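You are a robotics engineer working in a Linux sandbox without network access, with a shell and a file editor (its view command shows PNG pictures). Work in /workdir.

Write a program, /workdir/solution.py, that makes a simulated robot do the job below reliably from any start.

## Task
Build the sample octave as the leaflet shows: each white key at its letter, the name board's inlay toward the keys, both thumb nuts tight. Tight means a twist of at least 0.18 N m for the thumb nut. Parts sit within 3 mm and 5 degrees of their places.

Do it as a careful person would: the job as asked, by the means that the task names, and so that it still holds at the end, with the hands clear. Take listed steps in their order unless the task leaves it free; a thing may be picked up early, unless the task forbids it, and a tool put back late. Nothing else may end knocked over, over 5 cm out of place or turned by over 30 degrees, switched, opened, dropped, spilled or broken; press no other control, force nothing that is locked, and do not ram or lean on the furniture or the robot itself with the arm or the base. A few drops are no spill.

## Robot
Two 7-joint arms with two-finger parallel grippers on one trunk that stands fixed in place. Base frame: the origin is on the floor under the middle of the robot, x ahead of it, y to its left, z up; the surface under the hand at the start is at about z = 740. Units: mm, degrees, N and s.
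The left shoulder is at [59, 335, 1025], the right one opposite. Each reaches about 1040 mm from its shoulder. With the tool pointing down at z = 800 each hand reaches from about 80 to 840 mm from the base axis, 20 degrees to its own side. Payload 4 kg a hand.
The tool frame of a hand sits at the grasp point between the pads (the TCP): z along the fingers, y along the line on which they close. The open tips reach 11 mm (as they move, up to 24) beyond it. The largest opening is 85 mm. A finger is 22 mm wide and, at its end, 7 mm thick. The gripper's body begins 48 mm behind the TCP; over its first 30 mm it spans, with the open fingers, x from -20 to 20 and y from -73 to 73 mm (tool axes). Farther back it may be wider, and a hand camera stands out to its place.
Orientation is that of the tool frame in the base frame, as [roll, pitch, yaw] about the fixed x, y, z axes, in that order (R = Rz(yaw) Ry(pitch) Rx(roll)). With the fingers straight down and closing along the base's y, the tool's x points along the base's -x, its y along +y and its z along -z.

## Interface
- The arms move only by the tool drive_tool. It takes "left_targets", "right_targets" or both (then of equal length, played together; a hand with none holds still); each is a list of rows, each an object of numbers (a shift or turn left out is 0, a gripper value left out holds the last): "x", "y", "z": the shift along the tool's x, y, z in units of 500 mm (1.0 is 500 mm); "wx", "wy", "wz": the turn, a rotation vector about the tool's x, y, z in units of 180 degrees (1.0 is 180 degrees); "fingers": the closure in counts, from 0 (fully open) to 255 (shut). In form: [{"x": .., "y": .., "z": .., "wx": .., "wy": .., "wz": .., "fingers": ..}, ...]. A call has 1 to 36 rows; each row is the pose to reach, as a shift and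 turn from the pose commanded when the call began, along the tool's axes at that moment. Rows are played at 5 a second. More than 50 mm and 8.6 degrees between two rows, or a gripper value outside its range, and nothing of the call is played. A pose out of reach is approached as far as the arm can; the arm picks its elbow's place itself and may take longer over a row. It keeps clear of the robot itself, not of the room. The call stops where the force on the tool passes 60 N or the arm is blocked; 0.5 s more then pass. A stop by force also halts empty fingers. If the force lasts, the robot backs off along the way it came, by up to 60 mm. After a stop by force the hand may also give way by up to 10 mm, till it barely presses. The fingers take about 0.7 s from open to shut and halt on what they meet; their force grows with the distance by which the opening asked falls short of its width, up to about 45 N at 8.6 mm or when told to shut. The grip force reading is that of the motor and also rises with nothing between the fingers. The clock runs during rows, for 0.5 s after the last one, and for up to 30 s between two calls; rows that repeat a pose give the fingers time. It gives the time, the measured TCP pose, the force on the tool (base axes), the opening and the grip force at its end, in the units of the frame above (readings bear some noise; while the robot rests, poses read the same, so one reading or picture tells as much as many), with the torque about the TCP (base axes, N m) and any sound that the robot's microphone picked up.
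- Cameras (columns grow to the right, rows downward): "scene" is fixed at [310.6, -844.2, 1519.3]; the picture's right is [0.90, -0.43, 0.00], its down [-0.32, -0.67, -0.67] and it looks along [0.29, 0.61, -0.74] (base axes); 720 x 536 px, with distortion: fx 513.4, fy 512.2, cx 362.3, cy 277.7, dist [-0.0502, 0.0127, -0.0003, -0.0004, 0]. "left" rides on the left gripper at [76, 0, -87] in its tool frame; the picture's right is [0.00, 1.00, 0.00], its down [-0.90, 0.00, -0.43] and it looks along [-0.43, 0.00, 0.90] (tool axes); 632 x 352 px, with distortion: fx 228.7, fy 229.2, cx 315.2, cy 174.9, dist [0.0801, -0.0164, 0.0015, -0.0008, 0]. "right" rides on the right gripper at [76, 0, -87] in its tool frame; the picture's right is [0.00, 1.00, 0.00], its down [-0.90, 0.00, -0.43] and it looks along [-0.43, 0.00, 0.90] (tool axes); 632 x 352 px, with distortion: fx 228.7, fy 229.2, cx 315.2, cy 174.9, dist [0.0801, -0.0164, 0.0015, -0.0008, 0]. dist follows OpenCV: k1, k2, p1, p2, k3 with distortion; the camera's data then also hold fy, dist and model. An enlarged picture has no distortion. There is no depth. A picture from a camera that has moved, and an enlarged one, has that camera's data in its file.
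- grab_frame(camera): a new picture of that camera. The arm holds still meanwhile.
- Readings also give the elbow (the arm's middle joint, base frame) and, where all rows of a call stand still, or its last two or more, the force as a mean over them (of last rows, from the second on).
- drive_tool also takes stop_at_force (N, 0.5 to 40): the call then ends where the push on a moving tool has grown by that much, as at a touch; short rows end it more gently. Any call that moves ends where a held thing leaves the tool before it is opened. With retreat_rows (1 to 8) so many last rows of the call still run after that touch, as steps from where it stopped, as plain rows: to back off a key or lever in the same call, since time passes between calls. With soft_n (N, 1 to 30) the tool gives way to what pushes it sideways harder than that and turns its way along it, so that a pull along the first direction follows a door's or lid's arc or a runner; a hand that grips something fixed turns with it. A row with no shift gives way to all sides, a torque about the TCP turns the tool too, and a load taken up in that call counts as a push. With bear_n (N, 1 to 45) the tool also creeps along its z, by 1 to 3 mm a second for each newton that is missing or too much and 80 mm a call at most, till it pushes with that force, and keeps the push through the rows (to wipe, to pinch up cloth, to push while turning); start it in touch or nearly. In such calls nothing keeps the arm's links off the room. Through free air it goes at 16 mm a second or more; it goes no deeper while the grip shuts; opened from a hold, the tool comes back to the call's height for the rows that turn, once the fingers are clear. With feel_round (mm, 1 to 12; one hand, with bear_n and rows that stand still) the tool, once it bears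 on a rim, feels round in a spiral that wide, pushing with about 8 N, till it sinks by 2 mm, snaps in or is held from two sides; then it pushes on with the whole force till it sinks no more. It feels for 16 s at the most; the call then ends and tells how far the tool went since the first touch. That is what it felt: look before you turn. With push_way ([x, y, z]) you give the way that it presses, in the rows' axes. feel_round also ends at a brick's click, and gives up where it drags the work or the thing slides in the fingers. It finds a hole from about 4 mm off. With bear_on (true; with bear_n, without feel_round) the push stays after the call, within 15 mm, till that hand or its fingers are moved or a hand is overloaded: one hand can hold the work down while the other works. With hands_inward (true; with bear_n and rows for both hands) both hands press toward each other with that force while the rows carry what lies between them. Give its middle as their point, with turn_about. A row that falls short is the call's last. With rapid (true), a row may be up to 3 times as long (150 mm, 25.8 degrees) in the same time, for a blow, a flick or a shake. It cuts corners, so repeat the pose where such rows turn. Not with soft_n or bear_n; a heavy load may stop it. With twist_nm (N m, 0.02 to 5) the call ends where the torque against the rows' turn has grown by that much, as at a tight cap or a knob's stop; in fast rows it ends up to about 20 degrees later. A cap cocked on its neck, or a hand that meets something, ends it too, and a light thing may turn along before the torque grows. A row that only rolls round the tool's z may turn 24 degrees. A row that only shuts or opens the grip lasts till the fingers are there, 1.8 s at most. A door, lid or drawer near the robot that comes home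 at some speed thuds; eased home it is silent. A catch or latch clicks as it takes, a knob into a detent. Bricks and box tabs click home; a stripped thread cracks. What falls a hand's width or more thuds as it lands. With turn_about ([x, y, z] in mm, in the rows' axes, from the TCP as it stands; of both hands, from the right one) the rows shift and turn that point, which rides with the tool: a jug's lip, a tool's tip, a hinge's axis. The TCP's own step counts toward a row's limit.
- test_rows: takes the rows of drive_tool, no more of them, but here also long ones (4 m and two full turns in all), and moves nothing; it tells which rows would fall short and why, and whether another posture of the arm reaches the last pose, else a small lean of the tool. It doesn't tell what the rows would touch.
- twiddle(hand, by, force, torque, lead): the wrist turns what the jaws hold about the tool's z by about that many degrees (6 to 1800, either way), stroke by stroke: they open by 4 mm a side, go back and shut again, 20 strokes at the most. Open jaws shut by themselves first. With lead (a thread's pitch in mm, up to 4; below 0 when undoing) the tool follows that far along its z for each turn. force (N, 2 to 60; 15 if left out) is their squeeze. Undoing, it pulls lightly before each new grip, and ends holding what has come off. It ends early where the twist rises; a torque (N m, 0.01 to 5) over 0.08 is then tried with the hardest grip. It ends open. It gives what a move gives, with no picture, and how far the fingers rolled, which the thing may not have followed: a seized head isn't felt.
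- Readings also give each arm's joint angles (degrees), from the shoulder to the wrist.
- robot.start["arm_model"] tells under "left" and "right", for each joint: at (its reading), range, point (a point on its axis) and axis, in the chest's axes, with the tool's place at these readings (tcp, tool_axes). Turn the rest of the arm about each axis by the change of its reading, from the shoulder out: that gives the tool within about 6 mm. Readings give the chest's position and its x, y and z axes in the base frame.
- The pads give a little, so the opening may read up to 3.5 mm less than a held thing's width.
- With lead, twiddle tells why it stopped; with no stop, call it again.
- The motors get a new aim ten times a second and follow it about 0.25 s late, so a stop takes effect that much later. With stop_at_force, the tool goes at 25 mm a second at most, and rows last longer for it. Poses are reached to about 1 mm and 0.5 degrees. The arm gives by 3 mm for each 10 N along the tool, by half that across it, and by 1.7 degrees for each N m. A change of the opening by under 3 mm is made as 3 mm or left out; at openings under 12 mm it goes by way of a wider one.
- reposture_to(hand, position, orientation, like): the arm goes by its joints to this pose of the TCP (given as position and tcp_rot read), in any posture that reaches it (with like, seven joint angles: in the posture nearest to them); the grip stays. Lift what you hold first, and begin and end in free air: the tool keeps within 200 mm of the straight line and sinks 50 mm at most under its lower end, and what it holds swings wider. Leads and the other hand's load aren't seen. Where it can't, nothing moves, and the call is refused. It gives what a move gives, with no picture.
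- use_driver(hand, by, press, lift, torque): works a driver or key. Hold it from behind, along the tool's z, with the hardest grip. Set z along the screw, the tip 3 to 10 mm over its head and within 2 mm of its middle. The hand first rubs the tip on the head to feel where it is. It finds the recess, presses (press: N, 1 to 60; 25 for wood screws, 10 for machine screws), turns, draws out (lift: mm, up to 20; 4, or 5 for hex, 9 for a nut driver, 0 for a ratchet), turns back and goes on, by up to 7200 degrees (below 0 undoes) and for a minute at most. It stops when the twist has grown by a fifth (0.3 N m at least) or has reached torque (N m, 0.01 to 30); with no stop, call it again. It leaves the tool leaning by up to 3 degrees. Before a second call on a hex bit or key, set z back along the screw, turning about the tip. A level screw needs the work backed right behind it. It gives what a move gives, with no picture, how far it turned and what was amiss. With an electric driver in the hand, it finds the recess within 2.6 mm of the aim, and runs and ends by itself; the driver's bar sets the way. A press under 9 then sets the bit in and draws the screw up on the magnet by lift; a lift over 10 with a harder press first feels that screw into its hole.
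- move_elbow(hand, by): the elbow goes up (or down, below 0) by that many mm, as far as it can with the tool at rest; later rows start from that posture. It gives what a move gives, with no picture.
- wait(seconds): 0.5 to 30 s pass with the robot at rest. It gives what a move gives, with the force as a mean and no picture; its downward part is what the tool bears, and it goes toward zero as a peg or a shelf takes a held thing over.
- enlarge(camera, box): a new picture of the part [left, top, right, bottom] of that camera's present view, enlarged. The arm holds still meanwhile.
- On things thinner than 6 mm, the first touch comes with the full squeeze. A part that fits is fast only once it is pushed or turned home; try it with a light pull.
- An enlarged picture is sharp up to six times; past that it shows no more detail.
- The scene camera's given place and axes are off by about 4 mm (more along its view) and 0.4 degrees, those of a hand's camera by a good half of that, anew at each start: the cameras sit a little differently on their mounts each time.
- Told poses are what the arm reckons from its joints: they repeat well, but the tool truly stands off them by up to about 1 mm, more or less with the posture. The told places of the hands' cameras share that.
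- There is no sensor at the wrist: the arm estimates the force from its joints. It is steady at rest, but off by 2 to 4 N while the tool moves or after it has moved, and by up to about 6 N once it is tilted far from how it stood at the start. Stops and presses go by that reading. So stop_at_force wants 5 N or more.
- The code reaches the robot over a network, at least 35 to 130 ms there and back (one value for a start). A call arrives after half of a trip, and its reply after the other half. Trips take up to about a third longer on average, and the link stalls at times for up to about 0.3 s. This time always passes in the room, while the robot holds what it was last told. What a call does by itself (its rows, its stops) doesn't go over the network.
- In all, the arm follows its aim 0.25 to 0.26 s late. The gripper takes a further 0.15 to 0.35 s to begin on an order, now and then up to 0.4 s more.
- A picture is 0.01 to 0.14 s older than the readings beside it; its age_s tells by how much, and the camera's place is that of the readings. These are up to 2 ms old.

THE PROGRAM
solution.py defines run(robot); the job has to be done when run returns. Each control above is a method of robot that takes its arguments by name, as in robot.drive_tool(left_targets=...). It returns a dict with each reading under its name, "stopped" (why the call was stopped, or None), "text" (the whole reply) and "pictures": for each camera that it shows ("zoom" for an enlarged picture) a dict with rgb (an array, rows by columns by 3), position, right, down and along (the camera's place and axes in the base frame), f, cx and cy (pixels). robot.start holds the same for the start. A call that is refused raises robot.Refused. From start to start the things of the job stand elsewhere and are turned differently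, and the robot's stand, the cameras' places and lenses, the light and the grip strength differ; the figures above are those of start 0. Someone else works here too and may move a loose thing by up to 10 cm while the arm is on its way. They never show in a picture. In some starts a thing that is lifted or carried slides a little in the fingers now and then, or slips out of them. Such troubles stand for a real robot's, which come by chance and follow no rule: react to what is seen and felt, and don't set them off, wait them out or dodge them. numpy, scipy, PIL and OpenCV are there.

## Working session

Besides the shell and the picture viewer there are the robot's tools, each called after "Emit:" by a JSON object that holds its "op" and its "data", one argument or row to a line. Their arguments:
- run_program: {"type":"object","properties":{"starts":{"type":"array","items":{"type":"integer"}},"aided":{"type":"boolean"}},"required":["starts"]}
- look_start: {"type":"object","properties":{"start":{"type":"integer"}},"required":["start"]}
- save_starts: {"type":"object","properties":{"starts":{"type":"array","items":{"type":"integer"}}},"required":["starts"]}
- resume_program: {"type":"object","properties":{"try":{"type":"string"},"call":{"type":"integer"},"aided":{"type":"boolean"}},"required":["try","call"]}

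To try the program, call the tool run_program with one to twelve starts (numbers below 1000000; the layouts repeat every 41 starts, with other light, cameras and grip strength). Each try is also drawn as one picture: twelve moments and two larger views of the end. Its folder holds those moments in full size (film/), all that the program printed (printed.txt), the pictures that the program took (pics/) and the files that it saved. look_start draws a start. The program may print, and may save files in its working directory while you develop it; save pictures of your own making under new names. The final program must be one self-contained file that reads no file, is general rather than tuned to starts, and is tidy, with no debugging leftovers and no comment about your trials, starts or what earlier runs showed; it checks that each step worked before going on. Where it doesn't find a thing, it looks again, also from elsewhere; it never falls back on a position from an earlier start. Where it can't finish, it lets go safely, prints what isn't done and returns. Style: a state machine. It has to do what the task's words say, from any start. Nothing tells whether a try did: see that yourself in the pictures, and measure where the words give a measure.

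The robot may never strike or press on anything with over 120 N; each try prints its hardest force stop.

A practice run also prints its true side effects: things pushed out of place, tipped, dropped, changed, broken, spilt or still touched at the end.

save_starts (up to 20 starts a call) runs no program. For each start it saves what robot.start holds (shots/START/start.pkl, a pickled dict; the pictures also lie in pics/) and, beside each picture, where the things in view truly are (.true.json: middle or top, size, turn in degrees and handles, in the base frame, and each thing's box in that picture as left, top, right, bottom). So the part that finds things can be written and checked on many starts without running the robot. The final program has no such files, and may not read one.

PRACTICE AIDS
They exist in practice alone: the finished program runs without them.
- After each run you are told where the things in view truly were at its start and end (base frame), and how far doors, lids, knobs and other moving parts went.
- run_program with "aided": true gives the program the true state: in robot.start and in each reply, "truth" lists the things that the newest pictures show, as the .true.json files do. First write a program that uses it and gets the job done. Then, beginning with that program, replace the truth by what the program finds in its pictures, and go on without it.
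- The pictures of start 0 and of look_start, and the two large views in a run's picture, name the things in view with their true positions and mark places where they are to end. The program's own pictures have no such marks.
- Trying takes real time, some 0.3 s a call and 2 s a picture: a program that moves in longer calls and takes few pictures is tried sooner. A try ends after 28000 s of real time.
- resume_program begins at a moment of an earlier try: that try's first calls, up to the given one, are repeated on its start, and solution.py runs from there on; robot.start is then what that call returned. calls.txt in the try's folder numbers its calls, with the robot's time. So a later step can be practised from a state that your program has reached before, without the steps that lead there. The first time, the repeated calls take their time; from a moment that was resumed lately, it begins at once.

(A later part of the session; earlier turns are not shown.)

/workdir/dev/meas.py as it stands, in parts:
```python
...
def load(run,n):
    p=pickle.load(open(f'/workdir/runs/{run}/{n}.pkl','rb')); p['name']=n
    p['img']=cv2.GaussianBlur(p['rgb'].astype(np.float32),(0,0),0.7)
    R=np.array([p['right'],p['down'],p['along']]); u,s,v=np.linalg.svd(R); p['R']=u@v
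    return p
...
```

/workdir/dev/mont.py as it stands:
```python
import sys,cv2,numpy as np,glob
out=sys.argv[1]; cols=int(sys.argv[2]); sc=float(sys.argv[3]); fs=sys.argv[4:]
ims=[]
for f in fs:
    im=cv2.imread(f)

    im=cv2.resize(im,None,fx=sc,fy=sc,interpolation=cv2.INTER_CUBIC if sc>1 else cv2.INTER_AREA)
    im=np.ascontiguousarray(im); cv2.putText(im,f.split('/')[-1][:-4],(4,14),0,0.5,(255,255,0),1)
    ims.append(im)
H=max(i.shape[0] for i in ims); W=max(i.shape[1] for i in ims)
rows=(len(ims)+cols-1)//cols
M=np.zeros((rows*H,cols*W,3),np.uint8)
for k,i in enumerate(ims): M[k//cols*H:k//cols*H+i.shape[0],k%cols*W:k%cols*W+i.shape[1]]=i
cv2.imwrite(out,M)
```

Emit:
{"op": "run_program", "data": {
  "starts": [0,3,5,8,9,11,13,16],
  "aided": true
}}

```text
start 0: the program ran to its end; ended at 26 s after 29 calls; force stops 0; side effects: none; picture: runs/009_start0/film.png
truly, at the start (base frame, mm): sample key frame middle [608.0, -74.0, 783.0], turned -89.0 degrees; natural key middle [577.0, 200.0, 755.0], turned -88.0 degrees; sharp key middle [575.0, 135.0, 759.0], turned -92.0 degrees; natural key middle [556.0, -235.0, 755.0], turned -90.0 degrees; sharp key middle [661.0, -272.0, 759.0], turned -89.0 degrees; natural key middle [568.0, -473.0, 755.0], turned -89.0 degrees; natural key middle [648.0, -361.0, 755.0], turned -91.0 degrees; sharp key middle [666.0, 242.0, 759.0], turned -90.0 degrees; natural key middle [637.0, 88.0, 755.0], turned -88.0 degrees; sharp key middle [699.0, -404.0, 759.0], turned -89.0 degrees; natural key middle [644.0, 287.0, 755.0], turned -91.0 degrees; sharp key middle [666.0, 332.0, 759.0], turned -90.0 degrees; natural key middle [655.0, -321.0, 755.0], turned -90.0 degrees; bass key block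 middle [529.0, 388.0, 784.0], turned -80.0 degrees; treble key block middle [554.0, -525.0, 784.0], turned 90.0 degrees; key slip middle [661.0, 454.0, 757.0], turned -2.0 degrees
truly, at the end (base frame, mm): sample key frame middle [608.0, -74.0, 783.0], turned -89.0 degrees; natural key middle [577.0, 200.0, 755.0], turned -88.0 degrees; sharp key middle [575.0, 135.0, 759.0], turned -92.0 degrees; natural key middle [556.0, -235.0, 755.0], turned -90.0 degrees; sharp key middle [661.0, -272.0, 759.0], turned -89.0 degrees; natural key middle [568.0, -473.0, 755.0], turned -89.0 degrees; natural key middle [648.0, -361.0, 755.0], turned -91.0 degrees; sharp key middle [666.0, 242.0, 759.0], turned -90.0 degrees; natural key middle [637.0, 88.0, 755.0], turned -88.0 degrees; sharp key middle [699.0, -404.0, 759.0], turned -89.0 degrees; natural key middle [644.0, 287.0, 755.0], turned -91.0 degrees; sharp key middle [666.0, 332.0, 759.0], turned -90.0 degrees; natural key middle [655.0, -321.0, 755.0], turned -90.0 degrees; bass key block middle [529.0, 388.0, 784.0], turned -80.0 degrees; treble key block middle [554.0, -525.0, 784.0], turned 90.0 degrees; key slip middle [661.0, 454.0, 757.0], turned -2.0 degrees
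520 [8.3, 6.1, -4.3, 109.1, 5.8, 47.6, -15.8] [1.4, 12.8, -32.4, 103.4, 21.2, 52.0, -43.3]
520 [-17.0, 8.4, 8.0, 106.5, -11.3, 49.2, 30.8] [-28.4, 6.4, -22.9, 109.7, 0.7, 46.7, 5.7]
520 [33.5, 18.9, -10.7, 93.1, 19.2, 56.4, -52.3] [-51.1, 16.8, -16.8, 96.6, -7.1, 52.5, 38.9]
720 [26.7, 35.2, -7.4, 69.6, 20.8, 55.4, -40.7] [-36.4, 33.9, -14.7, 73.1, -3.1, 51.4, 27.5]
720 [0.9, 25.9, -11.1, 86.2, 12.7, 43.9, -16.9] [-12.0, 25.3, -10.1, 86.7, 3.5, 43.3, 1.7]
720 [-28.2, 28.4, -18.0, 82.9, 3.6, 45.3, 12.2] [17.4, 28.8, -3.9, 80.8, 14.0, 47.8, -27.8]
860 [-27.4, 35.5, -19.4, 82.2, 2.6, 23.2, 13.6] [20.8, 34.7, 3.1, 80.7, 24.8, 26.8, -37.3]
860 [10.4, 31.8, 4.0, 86.3, 8.7, 20.4, -15.1] [-15.4, 32.7, -16.6, 86.9, 16.5, 19.7, -8.7]
860 [39.2, 41.1, 18.9, 70.4, 12.6, 33.1, -37.4] [-45.2, 43.7, -36.1, 72.5, 14.1, 30.6, 16.3]
51.131436586380005

start 3: the program ran to its end; ended at 28 s after 29 calls; force stops 0; side effects: none; picture: runs/009_start3/film.png
truly, at the start (base frame, mm): sample key frame middle [704.0, -116.0, 783.0], turned -90.0 degrees; natural key middle [723.0, 137.0, 755.0], turned -90.0 degrees; sharp key middle [724.0, 94.0, 759.0], turned -89.0 degrees; natural key middle [701.0, -284.0, 755.0], turned -90.0 degrees; sharp key middle [684.0, -332.0, 759.0], turned -91.0 degrees; natural key middle [669.0, -511.0, 755.0], turned -91.0 degrees; natural key middle [678.0, -423.0, 755.0], turned -90.0 degrees; sharp key middle [631.0, 185.0, 759.0], turned -85.0 degrees; natural key middle [701.0, 51.0, 755.0], turned 92.0 degrees; sharp key middle [721.0, -472.0, 759.0], turned -89.0 degrees; natural key middle [698.0, 232.0, 755.0], turned -90.0 degrees; sharp key middle [729.0, 273.0, 759.0], turned -88.0 degrees; natural key middle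 [681.0, -372.0, 755.0], turned -91.0 degrees; bass key block middle [593.0, 345.0, 784.0], turned -96.0 degrees; treble key block middle [567.0, -587.0, 784.0], turned -91.0 degrees; key slip middle [616.0, 406.0, 757.0], turned 4.0 degrees
truly, at the end (base frame, mm): sample key frame middle [704.0, -116.0, 783.0], turned -90.0 degrees; natural key middle [723.0, 137.0, 755.0], turned -90.0 degrees; sharp key middle [724.0, 94.0, 759.0], turned -89.0 degrees; natural key middle [701.0, -284.0, 755.0], turned -90.0 degrees; sharp key middle [684.0, -332.0, 759.0], turned -91.0 degrees; natural key middle [669.0, -511.0, 755.0], turned -91.0 degrees; natural key middle [678.0, -423.0, 755.0], turned -90.0 degrees; sharp key middle [631.0, 185.0, 759.0], turned -85.0 degrees; natural key middle [701.0, 51.0, 755.0], turned 92.0 degrees; sharp key middle [721.0, -472.0, 759.0], turned -89.0 degrees; natural key middle [698.0, 232.0, 755.0], turned -90.0 degrees; sharp key middle [729.0, 273.0, 759.0], turned -88.0 degrees; natural key middle [681.0, -372.0, 755.0], turned -91.0 degrees; bass key block middle [593.0, 345.0, 784.0], turned -96.0 degrees; treble key block middle [567.0, -587.0, 784.0], turned -91.0 degrees; key slip middle [616.0, 406.0, 757.0], turned 4.0 degrees
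520 [10.4, 6.0, -1.8, 109.4, 5.2, 47.4, -15.1] [7.0, 12.1, -25.3, 103.5, 18.7, 51.4, -41.2]
520 [-15.1, 8.4, 10.3, 106.8, -12.3, 48.8, 32.1] [-20.9, 5.7, -14.8, 110.0, -0.6, 46.5, 6.5]
520 [34.5, 18.8, -8.8, 92.9, 17.7, 56.3, -50.9] [-45.6, 16.4, -9.6, 96.6, -10.2, 53.0, 42.3]
720 [27.8, 35.2, -5.5, 69.5, 19.6, 55.3, -40.0] [-32.9, 33.7, -8.5, 72.5, -7.8, 52.3, 30.1]
720 [2.3, 25.7, -9.1, 86.1, 11.5, 44.4, -16.2] [-7.7, 24.9, -4.2, 87.4, 0.4, 42.6, 4.3]
720 [-25.9, 28.1, -14.2, 83.0, 0.5, 45.1, 14.4] [20.3, 28.5, 1.0, 80.7, 10.0, 47.6, -24.8]
860 [-26.1, 35.0, -17.0, 82.4, -1.8, 23.3, 16.9] [24.3, 34.6, 9.0, 81.2, 17.6, 25.3, -32.1]
860 [11.8, 31.8, 6.4, 86.3, 4.8, 20.4, -11.4] [-13.4, 32.5, -13.6, 86.5, 12.4, 20.1, -5.7]
860 [41.0, 41.5, 22.2, 70.6, 8.8, 32.4, -34.7] [-43.6, 42.8, -32.2, 72.9, 7.4, 29.6, 21.7]
51.23475456237793

start 5: the program ran to its end; ended at 26 s after 29 calls; force stops 0; side effects: none; picture: runs/009_start5/film.png
truly, at the start (base frame, mm): sample key frame middle [699.0, -110.0, 783.0], turned -90.0 degrees; natural key middle [700.0, 153.0, 755.0], turned -91.0 degrees; sharp key middle [716.0, 102.0, 759.0], turned -90.0 degrees; natural key middle [678.0, -274.0, 755.0], turned -90.0 degrees; sharp key middle [684.0, -316.0, 759.0], turned -90.0 degrees; natural key middle [690.0, -507.0, 755.0], turned -90.0 degrees; natural key middle [786.0, -430.0, 755.0], turned -89.0 degrees; sharp key middle [716.0, 192.0, 759.0], turned -90.0 degrees; natural key middle [679.0, 65.0, 755.0], turned -90.0 degrees; sharp key middle [716.0, -467.0, 759.0], turned -90.0 degrees; natural key middle [787.0, 236.0, 755.0], turned 93.0 degrees; sharp key middle [667.0, 294.0, 759.0], turned -87.0 degrees; natural key middle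 [682.0, -369.0, 755.0], turned -89.0 degrees; bass key block middle [560.0, 349.0, 784.0], turned -93.0 degrees; treble key block middle [615.0, -566.0, 784.0], turned -85.0 degrees; key slip middle [554.0, 397.0, 757.0], turned 0.0 degrees
truly, at the end (base frame, mm): sample key frame middle [699.0, -110.0, 783.0], turned -90.0 degrees; natural key middle [700.0, 153.0, 755.0], turned -91.0 degrees; sharp key middle [716.0, 102.0, 759.0], turned -90.0 degrees; natural key middle [678.0, -274.0, 755.0], turned -90.0 degrees; sharp key middle [684.0, -316.0, 759.0], turned -90.0 degrees; natural key middle [690.0, -507.0, 755.0], turned -90.0 degrees; natural key middle [786.0, -430.0, 755.0], turned -89.0 degrees; sharp key middle [716.0, 192.0, 759.0], turned -90.0 degrees; natural key middle [679.0, 65.0, 755.0], turned -90.0 degrees; sharp key middle [716.0, -467.0, 759.0], turned -90.0 degrees; natural key middle [787.0, 236.0, 755.0], turned 93.0 degrees; sharp key middle [667.0, 294.0, 759.0], turned -87.0 degrees; natural key middle [682.0, -369.0, 755.0], turned -89.0 degrees; bass key block middle [560.0, 349.0, 784.0], turned -93.0 degrees; treble key block middle [615.0, -566.0, 784.0], turned -85.0 degrees; key slip middle [554.0, 397.0, 757.0], turned 0.0 degrees
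520 [-7.4, 6.8, -21.5, 109.2, 8.9, 47.3, -18.8] [2.2, 12.7, -31.1, 103.3, 20.2, 51.9, -42.4]
520 [-31.8, 9.2, -9.4, 105.7, -7.2, 48.9, 26.7] [-27.0, 6.0, -21.5, 110.0, 0.7, 46.1, 5.7]
short left [ 474.60418327   50.         1013.77279151] [-2.10418327  0.         -1.57279151] [22.0, 20.6, -26.7, 93.0, 26.2, 58.3, -57.9]
520 [22.0, 20.6, -26.7, 93.0, 26.2, 58.3, -57.9] [-49.3, 16.8, -14.6, 96.4, -7.8, 53.1, 39.9]
720 [19.0, 36.9, -22.5, 69.2, 32.8, 58.5, -48.1] [-35.4, 33.6, -12.7, 73.0, -4.5, 51.5, 27.9]
720 [-9.8, 28.2, -28.3, 85.7, 25.3, 46.5, -26.7] [-10.7, 25.0, -8.4, 87.3, 2.9, 42.6, 2.1]
720 [-37.8, 31.6, -34.3, 82.0, 16.7, 47.0, 2.6] [18.0, 28.6, -2.7, 80.8, 12.7, 47.7, -27.0]
860 [-33.8, 37.4, -30.9, 82.2, 20.0, 23.9, 0.1] [22.4, 34.7, 5.9, 80.8, 21.2, 26.1, -34.5]
860 [2.7, 32.5, -8.6, 85.8, 28.0, 22.4, -30.8] [-14.2, 32.6, -14.8, 86.5, 13.7, 19.9, -6.2]
860 [30.8, 40.6, 2.6, 69.7, 31.1, 35.9, -49.3] [-44.4, 43.5, -34.4, 72.1, 11.1, 30.9, 18.7]
47.802525758743286

start 8: the program ran to its end; ended at 25 s after 29 calls; force stops 0; side effects: none; picture: runs/009_start8/film.png
truly, at the start (base frame, mm): sample key frame middle [637.0, -59.0, 783.0], turned -87.0 degrees; natural key middle [646.0, 204.0, 755.0], turned -90.0 degrees; sharp key middle [626.0, 159.0, 759.0], turned -87.0 degrees; natural key middle [571.0, -235.0, 755.0], turned -92.0 degrees; sharp key middle [666.0, -282.0, 759.0], turned -90.0 degrees; natural key middle [716.0, -466.0, 755.0], turned -87.0 degrees; natural key middle [647.0, -364.0, 755.0], turned -88.0 degrees; sharp key middle [666.0, 242.0, 759.0], turned -90.0 degrees; natural key middle [652.0, 106.0, 755.0], turned -90.0 degrees; sharp key middle [644.0, -421.0, 759.0], turned -90.0 degrees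; natural key middle [789.0, 282.0, 755.0], turned 89.0 degrees; sharp key middle [715.0, 322.0, 759.0], turned -91.0 degrees; natural key middle [649.0, -319.0, 755.0], turned -90.0 degrees; bass key block middle [458.0, 383.0, 784.0], turned -89.0 degrees; treble key block middle [543.0, -528.0, 784.0], turned -87.0 degrees; key slip middle [600.0, 431.0, 757.0], turned 1.0 degrees
truly, at the end (base frame, mm): sample key frame middle [637.0, -59.0, 783.0], turned -87.0 degrees; natural key middle [646.0, 204.0, 755.0], turned -90.0 degrees; sharp key middle [626.0, 159.0, 759.0], turned -87.0 degrees; natural key middle [571.0, -235.0, 755.0], turned -92.0 degrees; sharp key middle [666.0, -282.0, 759.0], turned -90.0 degrees; natural key middle [716.0, -466.0, 755.0], turned -87.0 degrees; natural key middle [647.0, -364.0, 755.0], turned -88.0 degrees; sharp key middle [666.0, 242.0, 759.0], turned -90.0 degrees; natural key middle [652.0, 106.0, 755.0], turned -90.0 degrees; sharp key middle [644.0, -421.0, 759.0], turned -90.0 degrees; natural key middle [789.0, 282.0, 755.0], turned 89.0 degrees; sharp key middle [715.0, 322.0, 759.0], turned -91.0 degrees; natural key middle [649.0, -319.0, 755.0], turned -90.0 degrees; bass key block middle [458.0, 383.0, 784.0], turned -89.0 degrees; treble key block middle [543.0, -528.0, 784.0], turned -87.0 degrees; key slip middle [600.0, 431.0, 757.0], turned 1.0 degrees
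520 [12.7, 6.0, 0.7, 109.4, 5.0, 47.3, -15.1] [-4.4, 14.1, -39.5, 103.1, 23.2, 52.8, -44.8]
520 [-12.7, 8.4, 12.9, 106.7, -12.4, 49.1, 31.9] [-35.7, 6.7, -31.7, 109.8, 3.4, 46.4, 2.6]
520 [36.3, 18.6, -7.0, 93.2, 17.6, 56.1, -51.0] [-57.7, 18.2, -25.7, 96.1, -3.1, 52.5, 35.7]
720 [28.4, 35.1, -4.3, 69.5, 18.4, 55.1, -39.1] [-41.2, 35.0, -23.5, 72.8, 3.9, 51.6, 22.7]
720 [2.9, 25.5, -8.0, 86.3, 10.4, 43.9, -15.1] [-16.7, 26.1, -17.7, 86.8, 9.9, 43.4, -3.1]
720 [-25.0, 28.0, -12.8, 82.9, -0.4, 45.3, 14.9] [12.0, 29.4, -12.7, 80.4, 20.5, 48.9, -32.5]
860 [-25.3, 34.8, -15.8, 82.5, -2.8, 23.1, 17.7] [17.5, 34.8, -2.3, 80.7, 31.1, 27.6, -42.2]
860 [12.6, 31.8, 7.5, 86.4, 3.7, 20.3, -10.7] [-18.5, 33.5, -21.9, 86.5, 24.5, 20.8, -15.0]
860 [41.2, 41.4, 22.8, 70.5, 7.5, 32.5, -34.0] [-47.1, 44.8, -39.8, 72.7, 18.7, 30.6, 13.6]
46.254785776138306

start 9: the program ran to its end; ended at 14 s after 29 calls; force stops 0; side effects: none; picture: runs/009_start9/film.png
truly, at the start (base frame, mm): sample key frame middle [648.0, -172.0, 783.0], turned -88.0 degrees; natural key middle [666.0, 101.0, 755.0], turned -89.0 degrees; sharp key middle [666.0, 52.0, 759.0], turned -90.0 degrees; natural key middle [634.0, -340.0, 755.0], turned -87.0 degrees; sharp key middle [666.0, -382.0, 759.0], turned -90.0 degrees; natural key middle [625.0, -563.0, 755.0], turned -88.0 degrees; natural key middle [665.0, -475.0, 755.0], turned -92.0 degrees; sharp key middle [666.0, 142.0, 759.0], turned -90.0 degrees; natural key middle [566.0, 10.0, 755.0], turned -91.0 degrees; sharp key middle [672.0, -518.0, 759.0], turned -89.0 degrees; natural key middle [687.0, 189.0, 755.0], turned -91.0 degrees; sharp key middle [606.0, 240.0, 759.0], turned -86.0 degrees; natural key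 middle [640.0, -422.0, 755.0], turned -90.0 degrees; bass key block middle [562.0, 293.0, 784.0], turned -90.0 degrees; treble key block middle [454.0, -636.0, 784.0], turned 80.0 degrees; key slip middle [751.0, 352.0, 757.0], turned 171.0 degrees
truly, at the end (base frame, mm): sample key frame middle [648.0, -172.0, 783.0], turned -88.0 degrees; natural key middle [666.0, 101.0, 755.0], turned -89.0 degrees; sharp key middle [666.0, 52.0, 759.0], turned -90.0 degrees; natural key middle [634.0, -340.0, 755.0], turned -87.0 degrees; sharp key middle [666.0, -382.0, 759.0], turned -90.0 degrees; natural key middle [625.0, -563.0, 755.0], turned -88.0 degrees; natural key middle [665.0, -475.0, 755.0], turned -92.0 degrees; sharp key middle [666.0, 142.0, 759.0], turned -90.0 degrees; natural key middle [566.0, 10.0, 755.0], turned -91.0 degrees; sharp key middle [672.0, -518.0, 759.0], turned -89.0 degrees; natural key middle [687.0, 189.0, 755.0], turned -91.0 degrees; sharp key middle [606.0, 240.0, 759.0], turned -86.0 degrees; natural key middle [640.0, -422.0, 755.0], turned -90.0 degrees; bass key block middle [562.0, 293.0, 784.0], turned -90.0 degrees; treble key block middle [454.0, -636.0, 784.0], turned 80.0 degrees; key slip middle [751.0, 352.0, 757.0], turned 171.0 degrees
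          13.92720849] [40.7, 65.2, 119.6, 87.8, -63.8, 117.6, -175.4]
520 [21.8, 11.3, 10.9, 95.0, -4.8, 70.2, 83.5] [40.7, 65.2, 119.6, 87.8, -63.8, 117.6, -175.4]
short left [ 657.88839696   50.         1009.03223464] [-191.98839696  165.2          30.86776536] [22.3, 12.2, 11.3, 94.3, -6.1, 68.4, 78.0]
short right [ 657.88839696 -580.         1009.03223464] [-152.38839696  246.8          18.96776536] [40.6, 65.1, 119.5, 87.8, -63.8, 117.5, -175.3]
720 [22.3, 12.2, 11.3, 94.3, -6.1, 68.4, 78.0] [40.6, 65.1, 119.5, 87.8, -63.8, 117.5, -175.3]
short left [ 657.88839696  260.         1009.03223464] [-179.48839696  -41.9          28.36776536] [21.7, 13.1, 12.2, 93.8, -7.3, 67.1, 74.4]
short right [ 657.88839696 -370.         1009.03223464] [-152.88839696   35.7          17.66776536] [40.5, 65.0, 119.5, 88.5, -63.9, 117.3, -175.3]
720 [21.7, 13.1, 12.2, 93.8, -7.3, 67.1, 74.4] [40.5, 65.0, 119.5, 88.5, -63.9, 117.3, -175.3]
short left [ 657.88839696  470.         1009.03223464] [-168.58839696 -236.           26.36776536] [20.1, 13.2, 13.4, 94.3, -8.2, 65.4, 72.7]
short right [ 657.88839696 -160.         1009.03223464] [-152.88839696 -174.2          17.66776536] [40.5, 65.0, 119.5, 88.5, -63.9, 117.3, -175.3]
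720 [20.1, 13.2, 13.4, 94.3, -8.2, 65.4, 72.7] [40.5, 65.0, 119.5, 88.5, -63.9, 117.3, -175.3]
short left [ 761.73535602  470.         1004.4924741 ] [-255.63535602 -220.4          29.7075259 ] [17.7, 13.8, 14.6, 94.2, -10.6, 63.3, 72.3]
short right [ 761.73535602 -160.         1004.4924741 ] [-256.93535602 -174.4          21.3075259 ] [40.9, 65.1, 119.8, 89.4, -64.2, 116.9, -175.4]
860 [17.7, 13.8, 14.6, 94.2, -10.6, 63.3, 72.3] [40.9, 65.1, 119.8, 89.4, -64.2, 116.9, -175.4]
short left [ 761.73535602  260.         1004.4924741 ] [-239.43535602  -11.3          27.4075259 ] [17.3, 14.7, 15.0, 94.0, -12.0, 60.8, 69.8]
short right [ 761.73535602 -370.         1004.4924741 ] [-256.23535602   34.9          20.2075259 ] [40.7, 65.2, 119.7, 89.4, -64.3, 116.8, -175.4]
860 [17.3, 14.7, 15.0, 94.0, -12.0, 60.8, 69.8] [40.7, 65.2, 119.7, 89.4, -64.3, 116.8, -175.4]
short left [ 761.73535602   50.         1004.4924741 ] [-224.73535602  186.8          26.3075259 ] [18.5, 15.4, 15.2, 93.9, -12.9, 57.9, 65.2]
short right [ 761.73535602 -580.         1004.4924741 ] [-256.23535602  243.5          20.3075259 ] [40.5, 65.0, 119.6, 89.7, -64.5, 116.7, -175.5]
860 [18.5, 15.4, 15.2, 93.9, -12.9, 57.9, 65.2] [40.5, 65.0, 119.6, 89.7, -64.5, 116.7, -175.5]
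38.50511932373047

start 11: the program ran to its end; ended at 14 s after 29 calls; force stops 0; side effects: none; picture: runs/009_start11/film.png
truly, at the start (base frame, mm): sample key frame middle [675.0, -12.0, 783.0], turned -94.0 degrees; natural key middle [713.0, 246.0, 755.0], turned -92.0 degrees; sharp key middle [716.0, 202.0, 759.0], turned -90.0 degrees; natural key middle [697.0, -194.0, 755.0], turned -90.0 degrees; sharp key middle [716.0, -232.0, 759.0], turned -90.0 degrees; natural key middle [690.0, -407.0, 755.0], turned -90.0 degrees; natural key middle [726.0, -318.0, 755.0], turned -91.0 degrees; sharp key middle [697.0, 289.0, 759.0], turned -91.0 degrees; natural key middle [697.0, 165.0, 755.0], turned -89.0 degrees; sharp key middle [723.0, -360.0, 759.0], turned -90.0 degrees; natural key middle [704.0, 334.0, 755.0], turned -91.0 degrees; sharp key middle [633.0, 384.0, 759.0], turned -94.0 degrees; natural key middle [672.0, -272.0, 755.0], turned -92.0 degrees; bass key block middle [544.0, 447.0, 784.0], turned -95.0 degrees; treble key block middle [551.0, -500.0, 784.0], turned -117.0 degrees; key slip middle [606.0, 510.0, 757.0], turned 3.0 degrees
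truly, at the end (base frame, mm): sample key frame middle [675.0, -12.0, 783.0], turned -94.0 degrees; natural key middle [713.0, 246.0, 755.0], turned -92.0 degrees; sharp key middle [716.0, 202.0, 759.0], turned -90.0 degrees; natural key middle [697.0, -194.0, 755.0], turned -90.0 degrees; sharp key middle [716.0, -232.0, 759.0], turned -90.0 degrees; natural key middle [690.0, -407.0, 755.0], turned -90.0 degrees; natural key middle [726.0, -318.0, 755.0], turned -91.0 degrees; sharp key middle [697.0, 289.0, 759.0], turned -91.0 degrees; natural key middle [697.0, 165.0, 755.0], turned -89.0 degrees; sharp key middle [723.0, -360.0, 759.0], turned -90.0 degrees; natural key middle [704.0, 334.0, 755.0], turned -91.0 degrees; sharp key middle [633.0, 384.0, 759.0], turned -94.0 degrees; natural key middle [672.0, -272.0, 755.0], turned -92.0 degrees; bass key block middle [544.0, 447.0, 784.0], turned -95.0 degrees; treble key block middle [551.0, -500.0, 784.0], turned -117.0 degrees; key slip middle [606.0, 510.0, 757.0], turned 3.0 degrees
   24.82720849] [36.4, 63.1, 123.4, 94.6, -58.0, 116.9, -175.5]
520 [-12.5, 16.1, -23.1, 91.5, 4.1, 69.6, 69.0] [36.4, 63.1, 123.4, 94.6, -58.0, 116.9, -175.5]
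short left [ 657.88839696   50.         1009.03223464] [-162.08839696  211.6          24.26776536] [-10.3, 16.8, -22.5, 90.8, 3.9, 68.1, 62.2]
short right [ 657.88839696 -580.         1009.03223464] [-200.08839696  190.9          29.76776536] [36.3, 63.1, 123.3, 94.6, -57.9, 116.8, -175.4]
720 [-10.3, 16.8, -22.5, 90.8, 3.9, 68.1, 62.2] [36.3, 63.1, 123.3, 94.6, -57.9, 116.8, -175.4]
short left [ 657.88839696  260.         1009.03223464] [-151.68839696    1.6          21.86776536] [-10.0, 17.2, -21.6, 90.8, 3.4, 66.2, 58.4]
short right [ 657.88839696 -370.         1009.03223464] [-199.78839696  -20.7          28.46776536] [35.8, 63.7, 123.9, 94.6, -58.3, 117.5, -175.3]
720 [-10.0, 17.2, -21.6, 90.8, 3.4, 66.2, 58.4] [35.8, 63.7, 123.9, 94.6, -58.3, 117.5, -175.3]
short left [ 657.88839696  470.         1009.03223464] [-140.78839696 -193.8          20.46776536] [-11.6, 17.5, -20.3, 90.7, 2.1, 64.6, 56.8]
short right [ 657.88839696 -160.         1009.03223464] [-199.78839696 -230.7          28.56776536] [35.8, 63.7, 123.8, 94.6, -58.3, 117.5, -175.3]
720 [-11.6, 17.5, -20.3, 90.7, 2.1, 64.6, 56.8] [35.8, 63.7, 123.8, 94.6, -58.3, 117.5, -175.3]
short left [ 761.73535602  470.         1004.4924741 ] [-227.83535602 -180.1          23.8075259 ] [-13.1, 18.0, -19.2, 90.6, 1.1, 61.8, 55.8]
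short right [ 761.73535602 -160.         1004.4924741 ] [-303.33535602 -229.7          32.5075259 ] [35.9, 63.7, 123.8, 94.7, -58.4, 117.4, -175.4]
860 [-13.1, 18.0, -19.2, 90.6, 1.1, 61.8, 55.8] [35.9, 63.7, 123.8, 94.7, -58.4, 117.4, -175.4]
short left [ 761.73535602  260.         1004.4924741 ] [-212.93535602   27.2          22.3075259 ] [-12.5, 18.8, -18.4, 90.0, 0.4, 59.8, 52.2]
short right [ 761.73535602 -370.         1004.4924741 ] [-303.73535602  -19.9          31.6075259 ] [35.9, 63.7, 124.0, 95.4, -58.7, 117.2, -175.5]
860 [-12.5, 18.8, -18.4, 90.0, 0.4, 59.8, 52.2] [35.9, 63.7, 124.0, 95.4, -58.7, 117.2, -175.5]
short left [ 761.73535602   50.         1004.4924741 ] [-198.53535602  221.2          20.7075259 ] [-10.8, 19.4, -18.2, 90.2, 0.0, 56.6, 47.9]
short right [ 761.73535602 -580.         1004.4924741 ] [-302.83535602  187.9          31.2075259 ] [35.6, 63.6, 123.7, 95.3, -58.8, 117.1, -175.5]
860 [-10.8, 19.4, -18.2, 90.2, 0.0, 56.6, 47.9] [35.6, 63.6, 123.7, 95.3, -58.8, 117.1, -175.5]
38.46735978126526

start 13: the program ran to its end; ended at 15 s after 29 calls; force stops 0; side effects: none; picture: runs/009_start13/film.png
truly, at the start (base frame, mm): sample key frame middle [705.0, -134.0, 783.0], turned -90.0 degrees; natural key middle [686.0, 137.0, 755.0], turned -90.0 degrees; sharp key middle [693.0, 84.0, 759.0], turned -91.0 degrees; natural key middle [592.0, -290.0, 755.0], turned -89.0 degrees; sharp key middle [716.0, -332.0, 759.0], turned -90.0 degrees; natural key middle [674.0, -520.0, 755.0], turned -93.0 degrees; natural key middle [739.0, -422.0, 755.0], turned -92.0 degrees; sharp key middle [754.0, 199.0, 759.0], turned -92.0 degrees; natural key middle [620.0, 29.0, 755.0], turned -92.0 degrees; sharp key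 middle [716.0, -467.0, 759.0], turned -90.0 degrees; natural key middle [671.0, 243.0, 755.0], turned -89.0 degrees; sharp key middle [704.0, 293.0, 759.0], turned -93.0 degrees; natural key middle [690.0, -372.0, 755.0], turned -90.0 degrees; bass key block middle [570.0, 349.0, 784.0], turned -90.0 degrees; treble key block middle [909.0, -598.0, 784.0], turned -1.0 degrees; key slip middle [662.0, 405.0, 757.0], turned 2.0 degrees
truly, at the end (base frame, mm): sample key frame middle [705.0, -134.0, 783.0], turned -90.0 degrees; natural key middle [686.0, 137.0, 755.0], turned -90.0 degrees; sharp key middle [693.0, 84.0, 759.0], turned -91.0 degrees; natural key middle [592.0, -290.0, 755.0], turned -89.0 degrees; sharp key middle [716.0, -332.0, 759.0], turned -90.0 degrees; natural key middle [674.0, -520.0, 755.0], turned -93.0 degrees; natural key middle [739.0, -422.0, 755.0], turned -92.0 degrees; sharp key middle [754.0, 199.0, 759.0], turned -92.0 degrees; natural key middle [620.0, 29.0, 755.0], turned -92.0 degrees; sharp key middle [716.0, -467.0, 759.0], turned -90.0 degrees; natural key middle [671.0, 243.0, 755.0], turned -89.0 degrees; sharp key middle [704.0, 293.0, 759.0], turned -93.0 degrees; natural key middle [690.0, -372.0, 755.0], turned -90.0 degrees; bass key block middle [570.0, 349.0, 784.0], turned -90.0 degrees; treble key block middle [909.0, -598.0, 784.0], turned -1.0 degrees; key slip middle [662.0, 405.0, 757.0], turned 2.0 degrees
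.70418327 208.          40.92720849] [40.7, 60.9, 126.4, 96.8, -53.0, 117.1, -175.5]
520 [-0.4, 13.1, -8.2, 92.1, -0.9, 70.6, 71.0] [40.7, 60.9, 126.4, 96.8, -53.0, 117.1, -175.5]
short left [ 657.88839696   50.         1009.03223464] [-169.08839696  204.3          33.46776536] [1.4, 14.1, -7.9, 91.5, -1.3, 68.5, 64.3]
short right [ 657.88839696 -580.         1009.03223464] [-227.48839696  206.8          45.66776536] [40.4, 60.9, 126.4, 96.7, -53.1, 117.1, -175.9]
720 [1.4, 14.1, -7.9, 91.5, -1.3, 68.5, 64.3] [40.4, 60.9, 126.4, 96.7, -53.1, 117.1, -175.9]
short left [ 657.88839696  260.         1009.03223464] [-156.98839696   -5.5          31.36776536] [1.5, 14.6, -7.1, 91.3, -2.0, 66.6, 60.3]
short right [ 657.88839696 -370.         1009.03223464] [-227.98839696   -4.           44.56776536] [40.2, 60.7, 126.2, 97.1, -53.2, 117.0, -175.5]
720 [1.5, 14.6, -7.1, 91.3, -2.0, 66.6, 60.3] [40.2, 60.7, 126.2, 97.1, -53.2, 117.0, -175.5]
short left [ 657.88839696  470.         1009.03223464] [-146.48839696 -199.5          28.86776536] [0.0, 14.9, -5.8, 91.7, -3.0, 64.7, 58.5]
short right [ 657.88839696 -160.         1009.03223464] [-227.88839696 -213.9          44.46776536] [40.2, 60.8, 126.2, 97.1, -53.2, 117.0, -175.6]
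720 [0.0, 14.9, -5.8, 91.7, -3.0, 64.7, 58.5] [40.2, 60.8, 126.2, 97.1, -53.2, 117.0, -175.6]
short left [ 761.73535602  470.         1004.4924741 ] [-233.13535602 -186.9          31.8075259 ] [-1.6, 15.7, -4.8, 91.2, -4.4, 62.5, 57.6]
short right [ 761.73535602 -160.         1004.4924741 ] [-330.93535602 -213.5          48.8075259 ] [40.4, 60.9, 126.4, 97.4, -53.4, 116.9, -175.9]
860 [-1.6, 15.7, -4.8, 91.2, -4.4, 62.5, 57.6] [40.4, 60.9, 126.4, 97.4, -53.4, 116.9, -175.9]
short left [ 761.73535602  260.         1004.4924741 ] [-217.13535602   21.6          29.4075259 ] [-1.5, 16.6, -4.2, 90.9, -5.4, 60.1, 54.8]
short right [ 761.73535602 -370.         1004.4924741 ] [-330.93535602   -4.7          47.6075259 ] [39.8, 61.5, 126.9, 97.4, -53.9, 117.5, -175.2]
860 [-1.5, 16.6, -4.2, 90.9, -5.4, 60.1, 54.8] [39.8, 61.5, 126.9, 97.4, -53.9, 117.5, -175.2]
short left [ 761.73535602   50.         1004.4924741 ] [-203.03535602  215.2          27.5075259 ] [0.3, 17.2, -4.1, 90.9, -5.8, 57.0, 50.1]
short right [ 761.73535602 -580.         1004.4924741 ] [-330.43535602  203.2          46.5075259 ] [39.6, 61.4, 126.9, 98.1, -54.3, 117.2, -175.3]
860 [0.3, 17.2, -4.1, 90.9, -5.8, 57.0, 50.1] [39.6, 61.4, 126.9, 98.1, -54.3, 117.2, -175.3]
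37.29267597198486

start 16: the program ran to its end; ended at 25 s after 29 calls; force stops 0; side effects: none; picture: runs/009_start16/film.png
truly, at the start (base frame, mm): sample key frame middle [681.0, 43.0, 783.0], turned -94.0 degrees; natural key middle [643.0, 295.0, 755.0], turned -90.0 degrees; sharp key middle [716.0, 252.0, 759.0], turned -90.0 degrees; natural key middle [700.0, -131.0, 755.0], turned -92.0 degrees; sharp key middle [735.0, -182.0, 759.0], turned -92.0 degrees; natural key middle [619.0, -367.0, 755.0], turned -91.0 degrees; natural key middle [681.0, -277.0, 755.0], turned -90.0 degrees; sharp key middle [715.0, 337.0, 759.0], turned -91.0 degrees; natural key middle [698.0, 215.0, 755.0], turned -92.0 degrees; sharp key middle [685.0, -323.0, 759.0], turned -91.0 degrees; natural key middle [685.0, 382.0, 755.0], turned -90.0 degrees; sharp key middle [686.0, 425.0, 759.0], turned -93.0 degrees; natural key middle [702.0, -224.0, 755.0], turned -90.0 degrees; bass key block middle [576.0, 493.0, 784.0], turned -90.0 degrees; treble key block middle [612.0, -423.0, 784.0], turned -90.0 degrees; key slip middle [657.0, 548.0, 757.0], turned 2.0 degrees
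truly, at the end (base frame, mm): sample key frame middle [681.0, 43.0, 783.0], turned -94.0 degrees; natural key middle [643.0, 295.0, 755.0], turned -90.0 degrees; sharp key middle [716.0, 252.0, 759.0], turned -90.0 degrees; natural key middle [700.0, -131.0, 755.0], turned -92.0 degrees; sharp key middle [735.0, -182.0, 759.0], turned -92.0 degrees; natural key middle [619.0, -367.0, 755.0], turned -91.0 degrees; natural key middle [681.0, -277.0, 755.0], turned -90.0 degrees; sharp key middle [715.0, 337.0, 759.0], turned -91.0 degrees; natural key middle [698.0, 215.0, 755.0], turned -92.0 degrees; sharp key middle [685.0, -323.0, 759.0], turned -91.0 degrees; natural key middle [685.0, 382.0, 755.0], turned -90.0 degrees; sharp key middle [686.0, 425.0, 759.0], turned -93.0 degrees; natural key middle [702.0, -224.0, 755.0], turned -90.0 degrees; bass key block middle [576.0, 493.0, 784.0], turned -90.0 degrees; treble key block middle [612.0, -423.0, 784.0], turned -90.0 degrees; key slip middle [657.0, 548.0, 757.0], turned 2.0 degrees
520 [-8.5, 7.0, -22.8, 109.0, 9.1, 47.4, -18.8] [12.8, 11.3, -18.1, 103.7, 15.9, 51.0, -38.4]
520 [-33.1, 9.1, -10.6, 106.1, -7.0, 48.6, 26.4] [-14.1, 5.5, -7.2, 110.3, -2.1, 46.6, 8.3]
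520 [21.4, 20.7, -27.4, 92.8, 26.3, 58.4, -58.2] [-36.7, 15.9, 2.1, 96.7, -14.5, 54.2, 45.8]
720 [18.6, 37.1, -23.7, 69.1, 33.6, 58.8, -48.6] [-28.8, 32.9, -1.0, 73.4, -13.6, 52.1, 34.3]
720 [-10.2, 28.4, -29.3, 85.4, 26.6, 47.1, -27.5] [-3.1, 24.7, 2.8, 87.3, -4.8, 43.1, 8.1]
720 [-38.7, 32.0, -36.1, 82.1, 18.7, 47.0, 1.2] [24.6, 28.3, 7.7, 81.4, 5.5, 46.7, -21.6]
860 [-34.6, 37.8, -32.3, 82.0, 21.9, 24.4, -1.6] [26.7, 34.8, 13.4, 81.2, 10.6, 24.8, -26.4]
860 [2.7, 32.3, -8.4, 86.1, 27.6, 22.0, -30.2] [-9.8, 31.9, -8.0, 86.7, 3.8, 19.8, 1.5]
860 [29.8, 40.6, 0.8, 69.8, 32.7, 36.2, -50.2] [-40.3, 41.5, -25.7, 72.6, -0.9, 30.1, 26.9]
46.938233613967896
```

```bash
cd /workdir/runs; ls -la --time-style=full-iso . | tail -9; tail -n 10 009*/printed.txt
```

```text
drwxr-xr-x  4 agent agent 4096 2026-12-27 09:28:06.222310320 +0000 008_start0
drwxr-xr-x  4 agent agent 4096 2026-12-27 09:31:06.086302242 +0000 009_start0
drwxr-xr-x  4 agent agent 4096 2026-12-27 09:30:57.214302641 +0000 009_start11
drwxr-xr-x  4 agent agent 4096 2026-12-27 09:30:56.166302688 +0000 009_start13
drwxr-xr-x  4 agent agent 4096 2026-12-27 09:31:54.562300065 +0000 009_start16
drwxr-xr-x  4 agent agent 4096 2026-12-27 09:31:06.894302206 +0000 009_start3
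drwxr-xr-x  4 agent agent 4096 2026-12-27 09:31:50.958300227 +0000 009_start5
drwxr-xr-x  4 agent agent 4096 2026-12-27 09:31:53.126300130 +0000 009_start8
drwxr-xr-x  4 agent agent 4096 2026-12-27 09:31:44.966300496 +0000 009_start9
==> 009_start0/printed.txt <==
520 [8.3, 6.1, -4.3, 109.1, 5.8, 47.6, -15.8] [1.4, 12.8, -32.4, 103.4, 21.2, 52.0, -43.3]
520 [-17.0, 8.4, 8.0, 106.5, -11.3, 49.2, 30.8] [-28.4, 6.4, -22.9, 109.7, 0.7, 46.7, 5.7]
520 [33.5, 18.9, -10.7, 93.1, 19.2, 56.4, -52.3] [-51.1, 16.8, -16.8, 96.6, -7.1, 52.5, 38.9]
720 [26.7, 35.2, -7.4, 69.6, 20.8, 55.4, -40.7] [-36.4, 33.9, -14.7, 73.1, -3.1, 51.4, 27.5]
720 [0.9, 25.9, -11.1, 86.2, 12.7, 43.9, -16.9] [-12.0, 25.3, -10.1, 86.7, 3.5, 43.3, 1.7]
720 [-28.2, 28.4, -18.0, 82.9, 3.6, 45.3, 12.2] [17.4, 28.8, -3.9, 80.8, 14.0, 47.8, -27.8]
860 [-27.4, 35.5, -19.4, 82.2, 2.6, 23.2, 13.6] [20.8, 34.7, 3.1, 80.7, 24.8, 26.8, -37.3]
860 [10.4, 31.8, 4.0, 86.3, 8.7, 20.4, -15.1] [-15.4, 32.7, -16.6, 86.9, 16.5, 19.7, -8.7]
860 [39.2, 41.1, 18.9, 70.4, 12.6, 33.1, -37.4] [-45.2, 43.7, -36.1, 72.5, 14.1, 30.6, 16.3]
51.131436586380005

==> 009_start11/printed.txt <==
short left [ 761.73535602  470.         1004.4924741 ] [-227.83535602 -180.1          23.8075259 ] [-13.1, 18.0, -19.2, 90.6, 1.1, 61.8, 55.8]
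short right [ 761.73535602 -160.         1004.4924741 ] [-303.33535602 -229.7          32.5075259 ] [35.9, 63.7, 123.8, 94.7, -58.4, 117.4, -175.4]
860 [-13.1, 18.0, -19.2, 90.6, 1.1, 61.8, 55.8] [35.9, 63.7, 123.8, 94.7, -58.4, 117.4, -175.4]
short left [ 761.73535602  260.         1004.4924741 ] [-212.93535602   27.2          22.3075259 ] [-12.5, 18.8, -18.4, 90.0, 0.4, 59.8, 52.2]
short right [ 761.73535602 -370.         1004.4924741 ] [-303.73535602  -19.9          31.6075259 ] [35.9, 63.7, 124.0, 95.4, -58.7, 117.2, -175.5]
860 [-12.5, 18.8, -18.4, 90.0, 0.4, 59.8, 52.2] [35.9, 63.7, 124.0, 95.4, -58.7, 117.2, -175.5]
short left [ 761.73535602   50.         1004.4924741 ] [-198.53535602  221.2          20.7075259 ] [-10.8, 19.4, -18.2, 90.2, 0.0, 56.6, 47.9]
short right [ 761.73535602 -580.         1004.4924741 ] [-302.83535602  187.9          31.2075259 ] [35.6, 63.6, 123.7, 95.3, -58.8, 117.1, -175.5]
860 [-10.8, 19.4, -18.2, 90.2, 0.0, 56.6, 47.9] [35.6, 63.6, 123.7, 95.3, -58.8, 117.1, -175.5]
38.46735978126526

==> 009_start13/printed.txt <==
short left [ 761.73535602  470.         1004.4924741 ] [-233.13535602 -186.9          31.8075259 ] [-1.6, 15.7, -4.8, 91.2, -4.4, 62.5, 57.6]
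short right [ 761.73535602 -160.         1004.4924741 ] [-330.93535602 -213.5          48.8075259 ] [40.4, 60.9, 126.4, 97.4, -53.4, 116.9, -175.9]
860 [-1.6, 15.7, -4.8, 91.2, -4.4, 62.5, 57.6] [40.4, 60.9, 126.4, 97.4, -53.4, 116.9, -175.9]
short left [ 761.73535602  260.         1004.4924741 ] [-217.13535602   21.6          29.4075259 ] [-1.5, 16.6, -4.2, 90.9, -5.4, 60.1, 54.8]
short right [ 761.73535602 -370.         1004.4924741 ] [-330.93535602   -4.7          47.6075259 ] [39.8, 61.5, 126.9, 97.4, -53.9, 117.5, -175.2]
860 [-1.5, 16.6, -4.2, 90.9, -5.4, 60.1, 54.8] [39.8, 61.5, 126.9, 97.4, -53.9, 117.5, -175.2]
short left [ 761.73535602   50.         1004.4924741 ] [-203.03535602  215.2          27.5075259 ] [0.3, 17.2, -4.1, 90.9, -5.8, 57.0, 50.1]
short right [ 761.73535602 -580.         1004.4924741 ] [-330.43535602  203.2          46.5075259 ] [39.6, 61.4, 126.9, 98.1, -54.3, 117.2, -175.3]
860 [0.3, 17.2, -4.1, 90.9, -5.8, 57.0, 50.1] [39.6, 61.4, 126.9, 98.1, -54.3, 117.2, -175.3]
37.29267597198486

==> 009_start16/printed.txt <==
520 [-8.5, 7.0, -22.8, 109.0, 9.1, 47.4, -18.8] [12.8, 11.3, -18.1, 103.7, 15.9, 51.0, -38.4]
520 [-33.1, 9.1, -10.6, 106.1, -7.0, 48.6, 26.4] [-14.1, 5.5, -7.2, 110.3, -2.1, 46.6, 8.3]
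520 [21.4, 20.7, -27.4, 92.8, 26.3, 58.4, -58.2] [-36.7, 15.9, 2.1, 96.7, -14.5, 54.2, 45.8]
720 [18.6, 37.1, -23.7, 69.1, 33.6, 58.8, -48.6] [-28.8, 32.9, -1.0, 73.4, -13.6, 52.1, 34.3]
720 [-10.2, 28.4, -29.3, 85.4, 26.6, 47.1, -27.5] [-3.1, 24.7, 2.8, 87.3, -4.8, 43.1, 8.1]
720 [-38.7, 32.0, -36.1, 82.1, 18.7, 47.0, 1.2] [24.6, 28.3, 7.7, 81.4, 5.5, 46.7, -21.6]
860 [-34.6, 37.8, -32.3, 82.0, 21.9, 24.4, -1.6] [26.7, 34.8, 13.4, 81.2, 10.6, 24.8, -26.4]
860 [2.7, 32.3, -8.4, 86.1, 27.6, 22.0, -30.2] [-9.8, 31.9, -8.0, 86.7, 3.8, 19.8, 1.5]
860 [29.8, 40.6, 0.8, 69.8, 32.7, 36.2, -50.2] [-40.3, 41.5, -25.7, 72.6, -0.9, 30.1, 26.9]
46.938233613967896

==> 009_start3/printed.txt <==
520 [10.4, 6.0, -1.8, 109.4, 5.2, 47.4, -15.1] [7.0, 12.1, -25.3, 103.5, 18.7, 51.4, -41.2]
520 [-15.1, 8.4, 10.3, 106.8, -12.3, 48.8, 32.1] [-20.9, 5.7, -14.8, 110.0, -0.6, 46.5, 6.5]
520 [34.5, 18.8, -8.8, 92.9, 17.7, 56.3, -50.9] [-45.6, 16.4, -9.6, 96.6, -10.2, 53.0, 42.3]
720 [27.8, 35.2, -5.5, 69.5, 19.6, 55.3, -40.0] [-32.9, 33.7, -8.5, 72.5, -7.8, 52.3, 30.1]
720 [2.3, 25.7, -9.1, 86.1, 11.5, 44.4, -16.2] [-7.7, 24.9, -4.2, 87.4, 0.4, 42.6, 4.3]
720 [-25.9, 28.1, -14.2, 83.0, 0.5, 45.1, 14.4] [20.3, 28.5, 1.0, 80.7, 10.0, 47.6, -24.8]
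860 [-26.1, 35.0, -17.0, 82.4, -1.8, 23.3, 16.9] [24.3, 34.6, 9.0, 81.2, 17.6, 25.3, -32.1]
860 [11.8, 31.8, 6.4, 86.3, 4.8, 20.4, -11.4] [-13.4, 32.5, -13.6, 86.5, 12.4, 20.1, -5.7]
860 [41.0, 41.5, 22.2, 70.6, 8.8, 32.4, -34.7] [-43.6, 42.8, -32.2, 72.9, 7.4, 29.6, 21.7]
51.23475456237793

==> 009_start5/printed.txt <==
520 [-31.8, 9.2, -9.4, 105.7, -7.2, 48.9, 26.7] [-27.0, 6.0, -21.5, 110.0, 0.7, 46.1, 5.7]
short left [ 474.60418327   50.         1013.77279151] [-2.10418327  0.         -1.57279151] [22.0, 20.6, -26.7, 93.0, 26.2, 58.3, -57.9]
520 [22.0, 20.6, -26.7, 93.0, 26.2, 58.3, -57.9] [-49.3, 16.8, -14.6, 96.4, -7.8, 53.1, 39.9]
720 [19.0, 36.9, -22.5, 69.2, 32.8, 58.5, -48.1] [-35.4, 33.6, -12.7, 73.0, -4.5, 51.5, 27.9]
720 [-9.8, 28.2, -28.3, 85.7, 25.3, 46.5, -26.7] [-10.7, 25.0, -8.4, 87.3, 2.9, 42.6, 2.1]
720 [-37.8, 31.6, -34.3, 82.0, 16.7, 47.0, 2.6] [18.0, 28.6, -2.7, 80.8, 12.7, 47.7, -27.0]
860 [-33.8, 37.4, -30.9, 82.2, 20.0, 23.9, 0.1] [22.4, 34.7, 5.9, 80.8, 21.2, 26.1, -34.5]
860 [2.7, 32.5, -8.6, 85.8, 28.0, 22.4, -30.8] [-14.2, 32.6, -14.8, 86.5, 13.7, 19.9, -6.2]
860 [30.8, 40.6, 2.6, 69.7, 31.1, 35.9, -49.3] [-44.4, 43.5, -34.4, 72.1, 11.1, 30.9, 18.7]
47.802525758743286

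==> 009_start8/printed.txt <==
520 [12.7, 6.0, 0.7, 109.4, 5.0, 47.3, -15.1] [-4.4, 14.1, -39.5, 103.1, 23.2, 52.8, -44.8]
520 [-12.7, 8.4, 12.9, 106.7, -12.4, 49.1, 31.9] [-35.7, 6.7, -31.7, 109.8, 3.4, 46.4, 2.6]
520 [36.3, 18.6, -7.0, 93.2, 17.6, 56.1, -51.0] [-57.7, 18.2, -25.7, 96.1, -3.1, 52.5, 35.7]
720 [28.4, 35.1, -4.3, 69.5, 18.4, 55.1, -39.1] [-41.2, 35.0, -23.5, 72.8, 3.9, 51.6, 22.7]
720 [2.9, 25.5, -8.0, 86.3, 10.4, 43.9, -15.1] [-16.7, 26.1, -17.7, 86.8, 9.9, 43.4, -3.1]
720 [-25.0, 28.0, -12.8, 82.9, -0.4, 45.3, 14.9] [12.0, 29.4, -12.7, 80.4, 20.5, 48.9, -32.5]
860 [-25.3, 34.8, -15.8, 82.5, -2.8, 23.1, 17.7] [17.5, 34.8, -2.3, 80.7, 31.1, 27.6, -42.2]
860 [12.6, 31.8, 7.5, 86.4, 3.7, 20.3, -10.7] [-18.5, 33.5, -21.9, 86.5, 24.5, 20.8, -15.0]
860 [41.2, 41.4, 22.8, 70.5, 7.5, 32.5, -34.0] [-47.1, 44.8, -39.8, 72.7, 18.7, 30.6, 13.6]
46.254785776138306

==> 009_start9/printed.txt <==
short left [ 761.73535602  470.         1004.4924741 ] [-255.63535602 -220.4          29.7075259 ] [17.7, 13.8, 14.6, 94.2, -10.6, 63.3, 72.3]
short right [ 761.73535602 -160.         1004.4924741 ] [-256.93535602 -174.4          21.3075259 ] [40.9, 65.1, 119.8, 89.4, -64.2, 116.9, -175.4]
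860 [17.7, 13.8, 14.6, 94.2, -10.6, 63.3, 72.3] [40.9, 65.1, 119.8, 89.4, -64.2, 116.9, -175.4]
short left [ 761.73535602  260.         1004.4924741 ] [-239.43535602  -11.3          27.4075259 ] [17.3, 14.7, 15.0, 94.0, -12.0, 60.8, 69.8]
short right [ 761.73535602 -370.         1004.4924741 ] [-256.23535602   34.9          20.2075259 ] [40.7, 65.2, 119.7, 89.4, -64.3, 116.8, -175.4]
860 [17.3, 14.7, 15.0, 94.0, -12.0, 60.8, 69.8] [40.7, 65.2, 119.7, 89.4, -64.3, 116.8, -175.4]
short left [ 761.73535602   50.         1004.4924741 ] [-224.73535602  186.8          26.3075259 ] [18.5, 15.4, 15.2, 93.9, -12.9, 57.9, 65.2]
short right [ 761.73535602 -580.         1004.4924741 ] [-256.23535602  243.5          20.3075259 ] [40.5, 65.0, 119.6, 89.7, -64.5, 116.7, -175.5]
860 [18.5, 15.4, 15.2, 93.9, -12.9, 57.9, 65.2] [40.5, 65.0, 119.6, 89.7, -64.5, 116.7, -175.5]
38.50511932373047
```

```bash
cd /workdir/runs/009_start3; python3 ../../dev/mont.py /tmp/a.png 6 0.52 s12.png s14.png s16.png s13.png s15.png s17.png s10.png s08.png s06.png s11.png s09.png s07.png s02.png s00.png s04.png s01.png s03.png s05.png; cd ../009_start16; python3 ../../dev/mont.py /tmp/b.png 6 0.52 s12.png s14.png s16.png s13.png s15.png s17.png s10.png s08.png s06.png s11.png s09.png s07.png s02.png s00.png s04.png s01.png s03.png s05.png; cd /workdir; python3 -c "
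import cv2,numpy as np,pickle
a=np.vstack([cv2.imread('/tmp/a.png'),cv2.imread('/tmp/b.png')]); cv2.imwrite('/tmp/a.png',a)
ims=[]
for s in range(6,20):
    if s in(8,16): continue
    d=pickle.load(open(f'shots/{s}/start.pkl','rb'))
    ims.append(cv2.resize(d['pictures']['scene']['rgb'][:,:,::-1],None,fx=.68,fy=.68,interpolation=cv2.INTER_AREA))
cv2.imwrite('/tmp/b.png',np.vstack([np.hstack(ims[i:i+4]) for i in(0,4,8)]))
"
```

```text
(no output)
```

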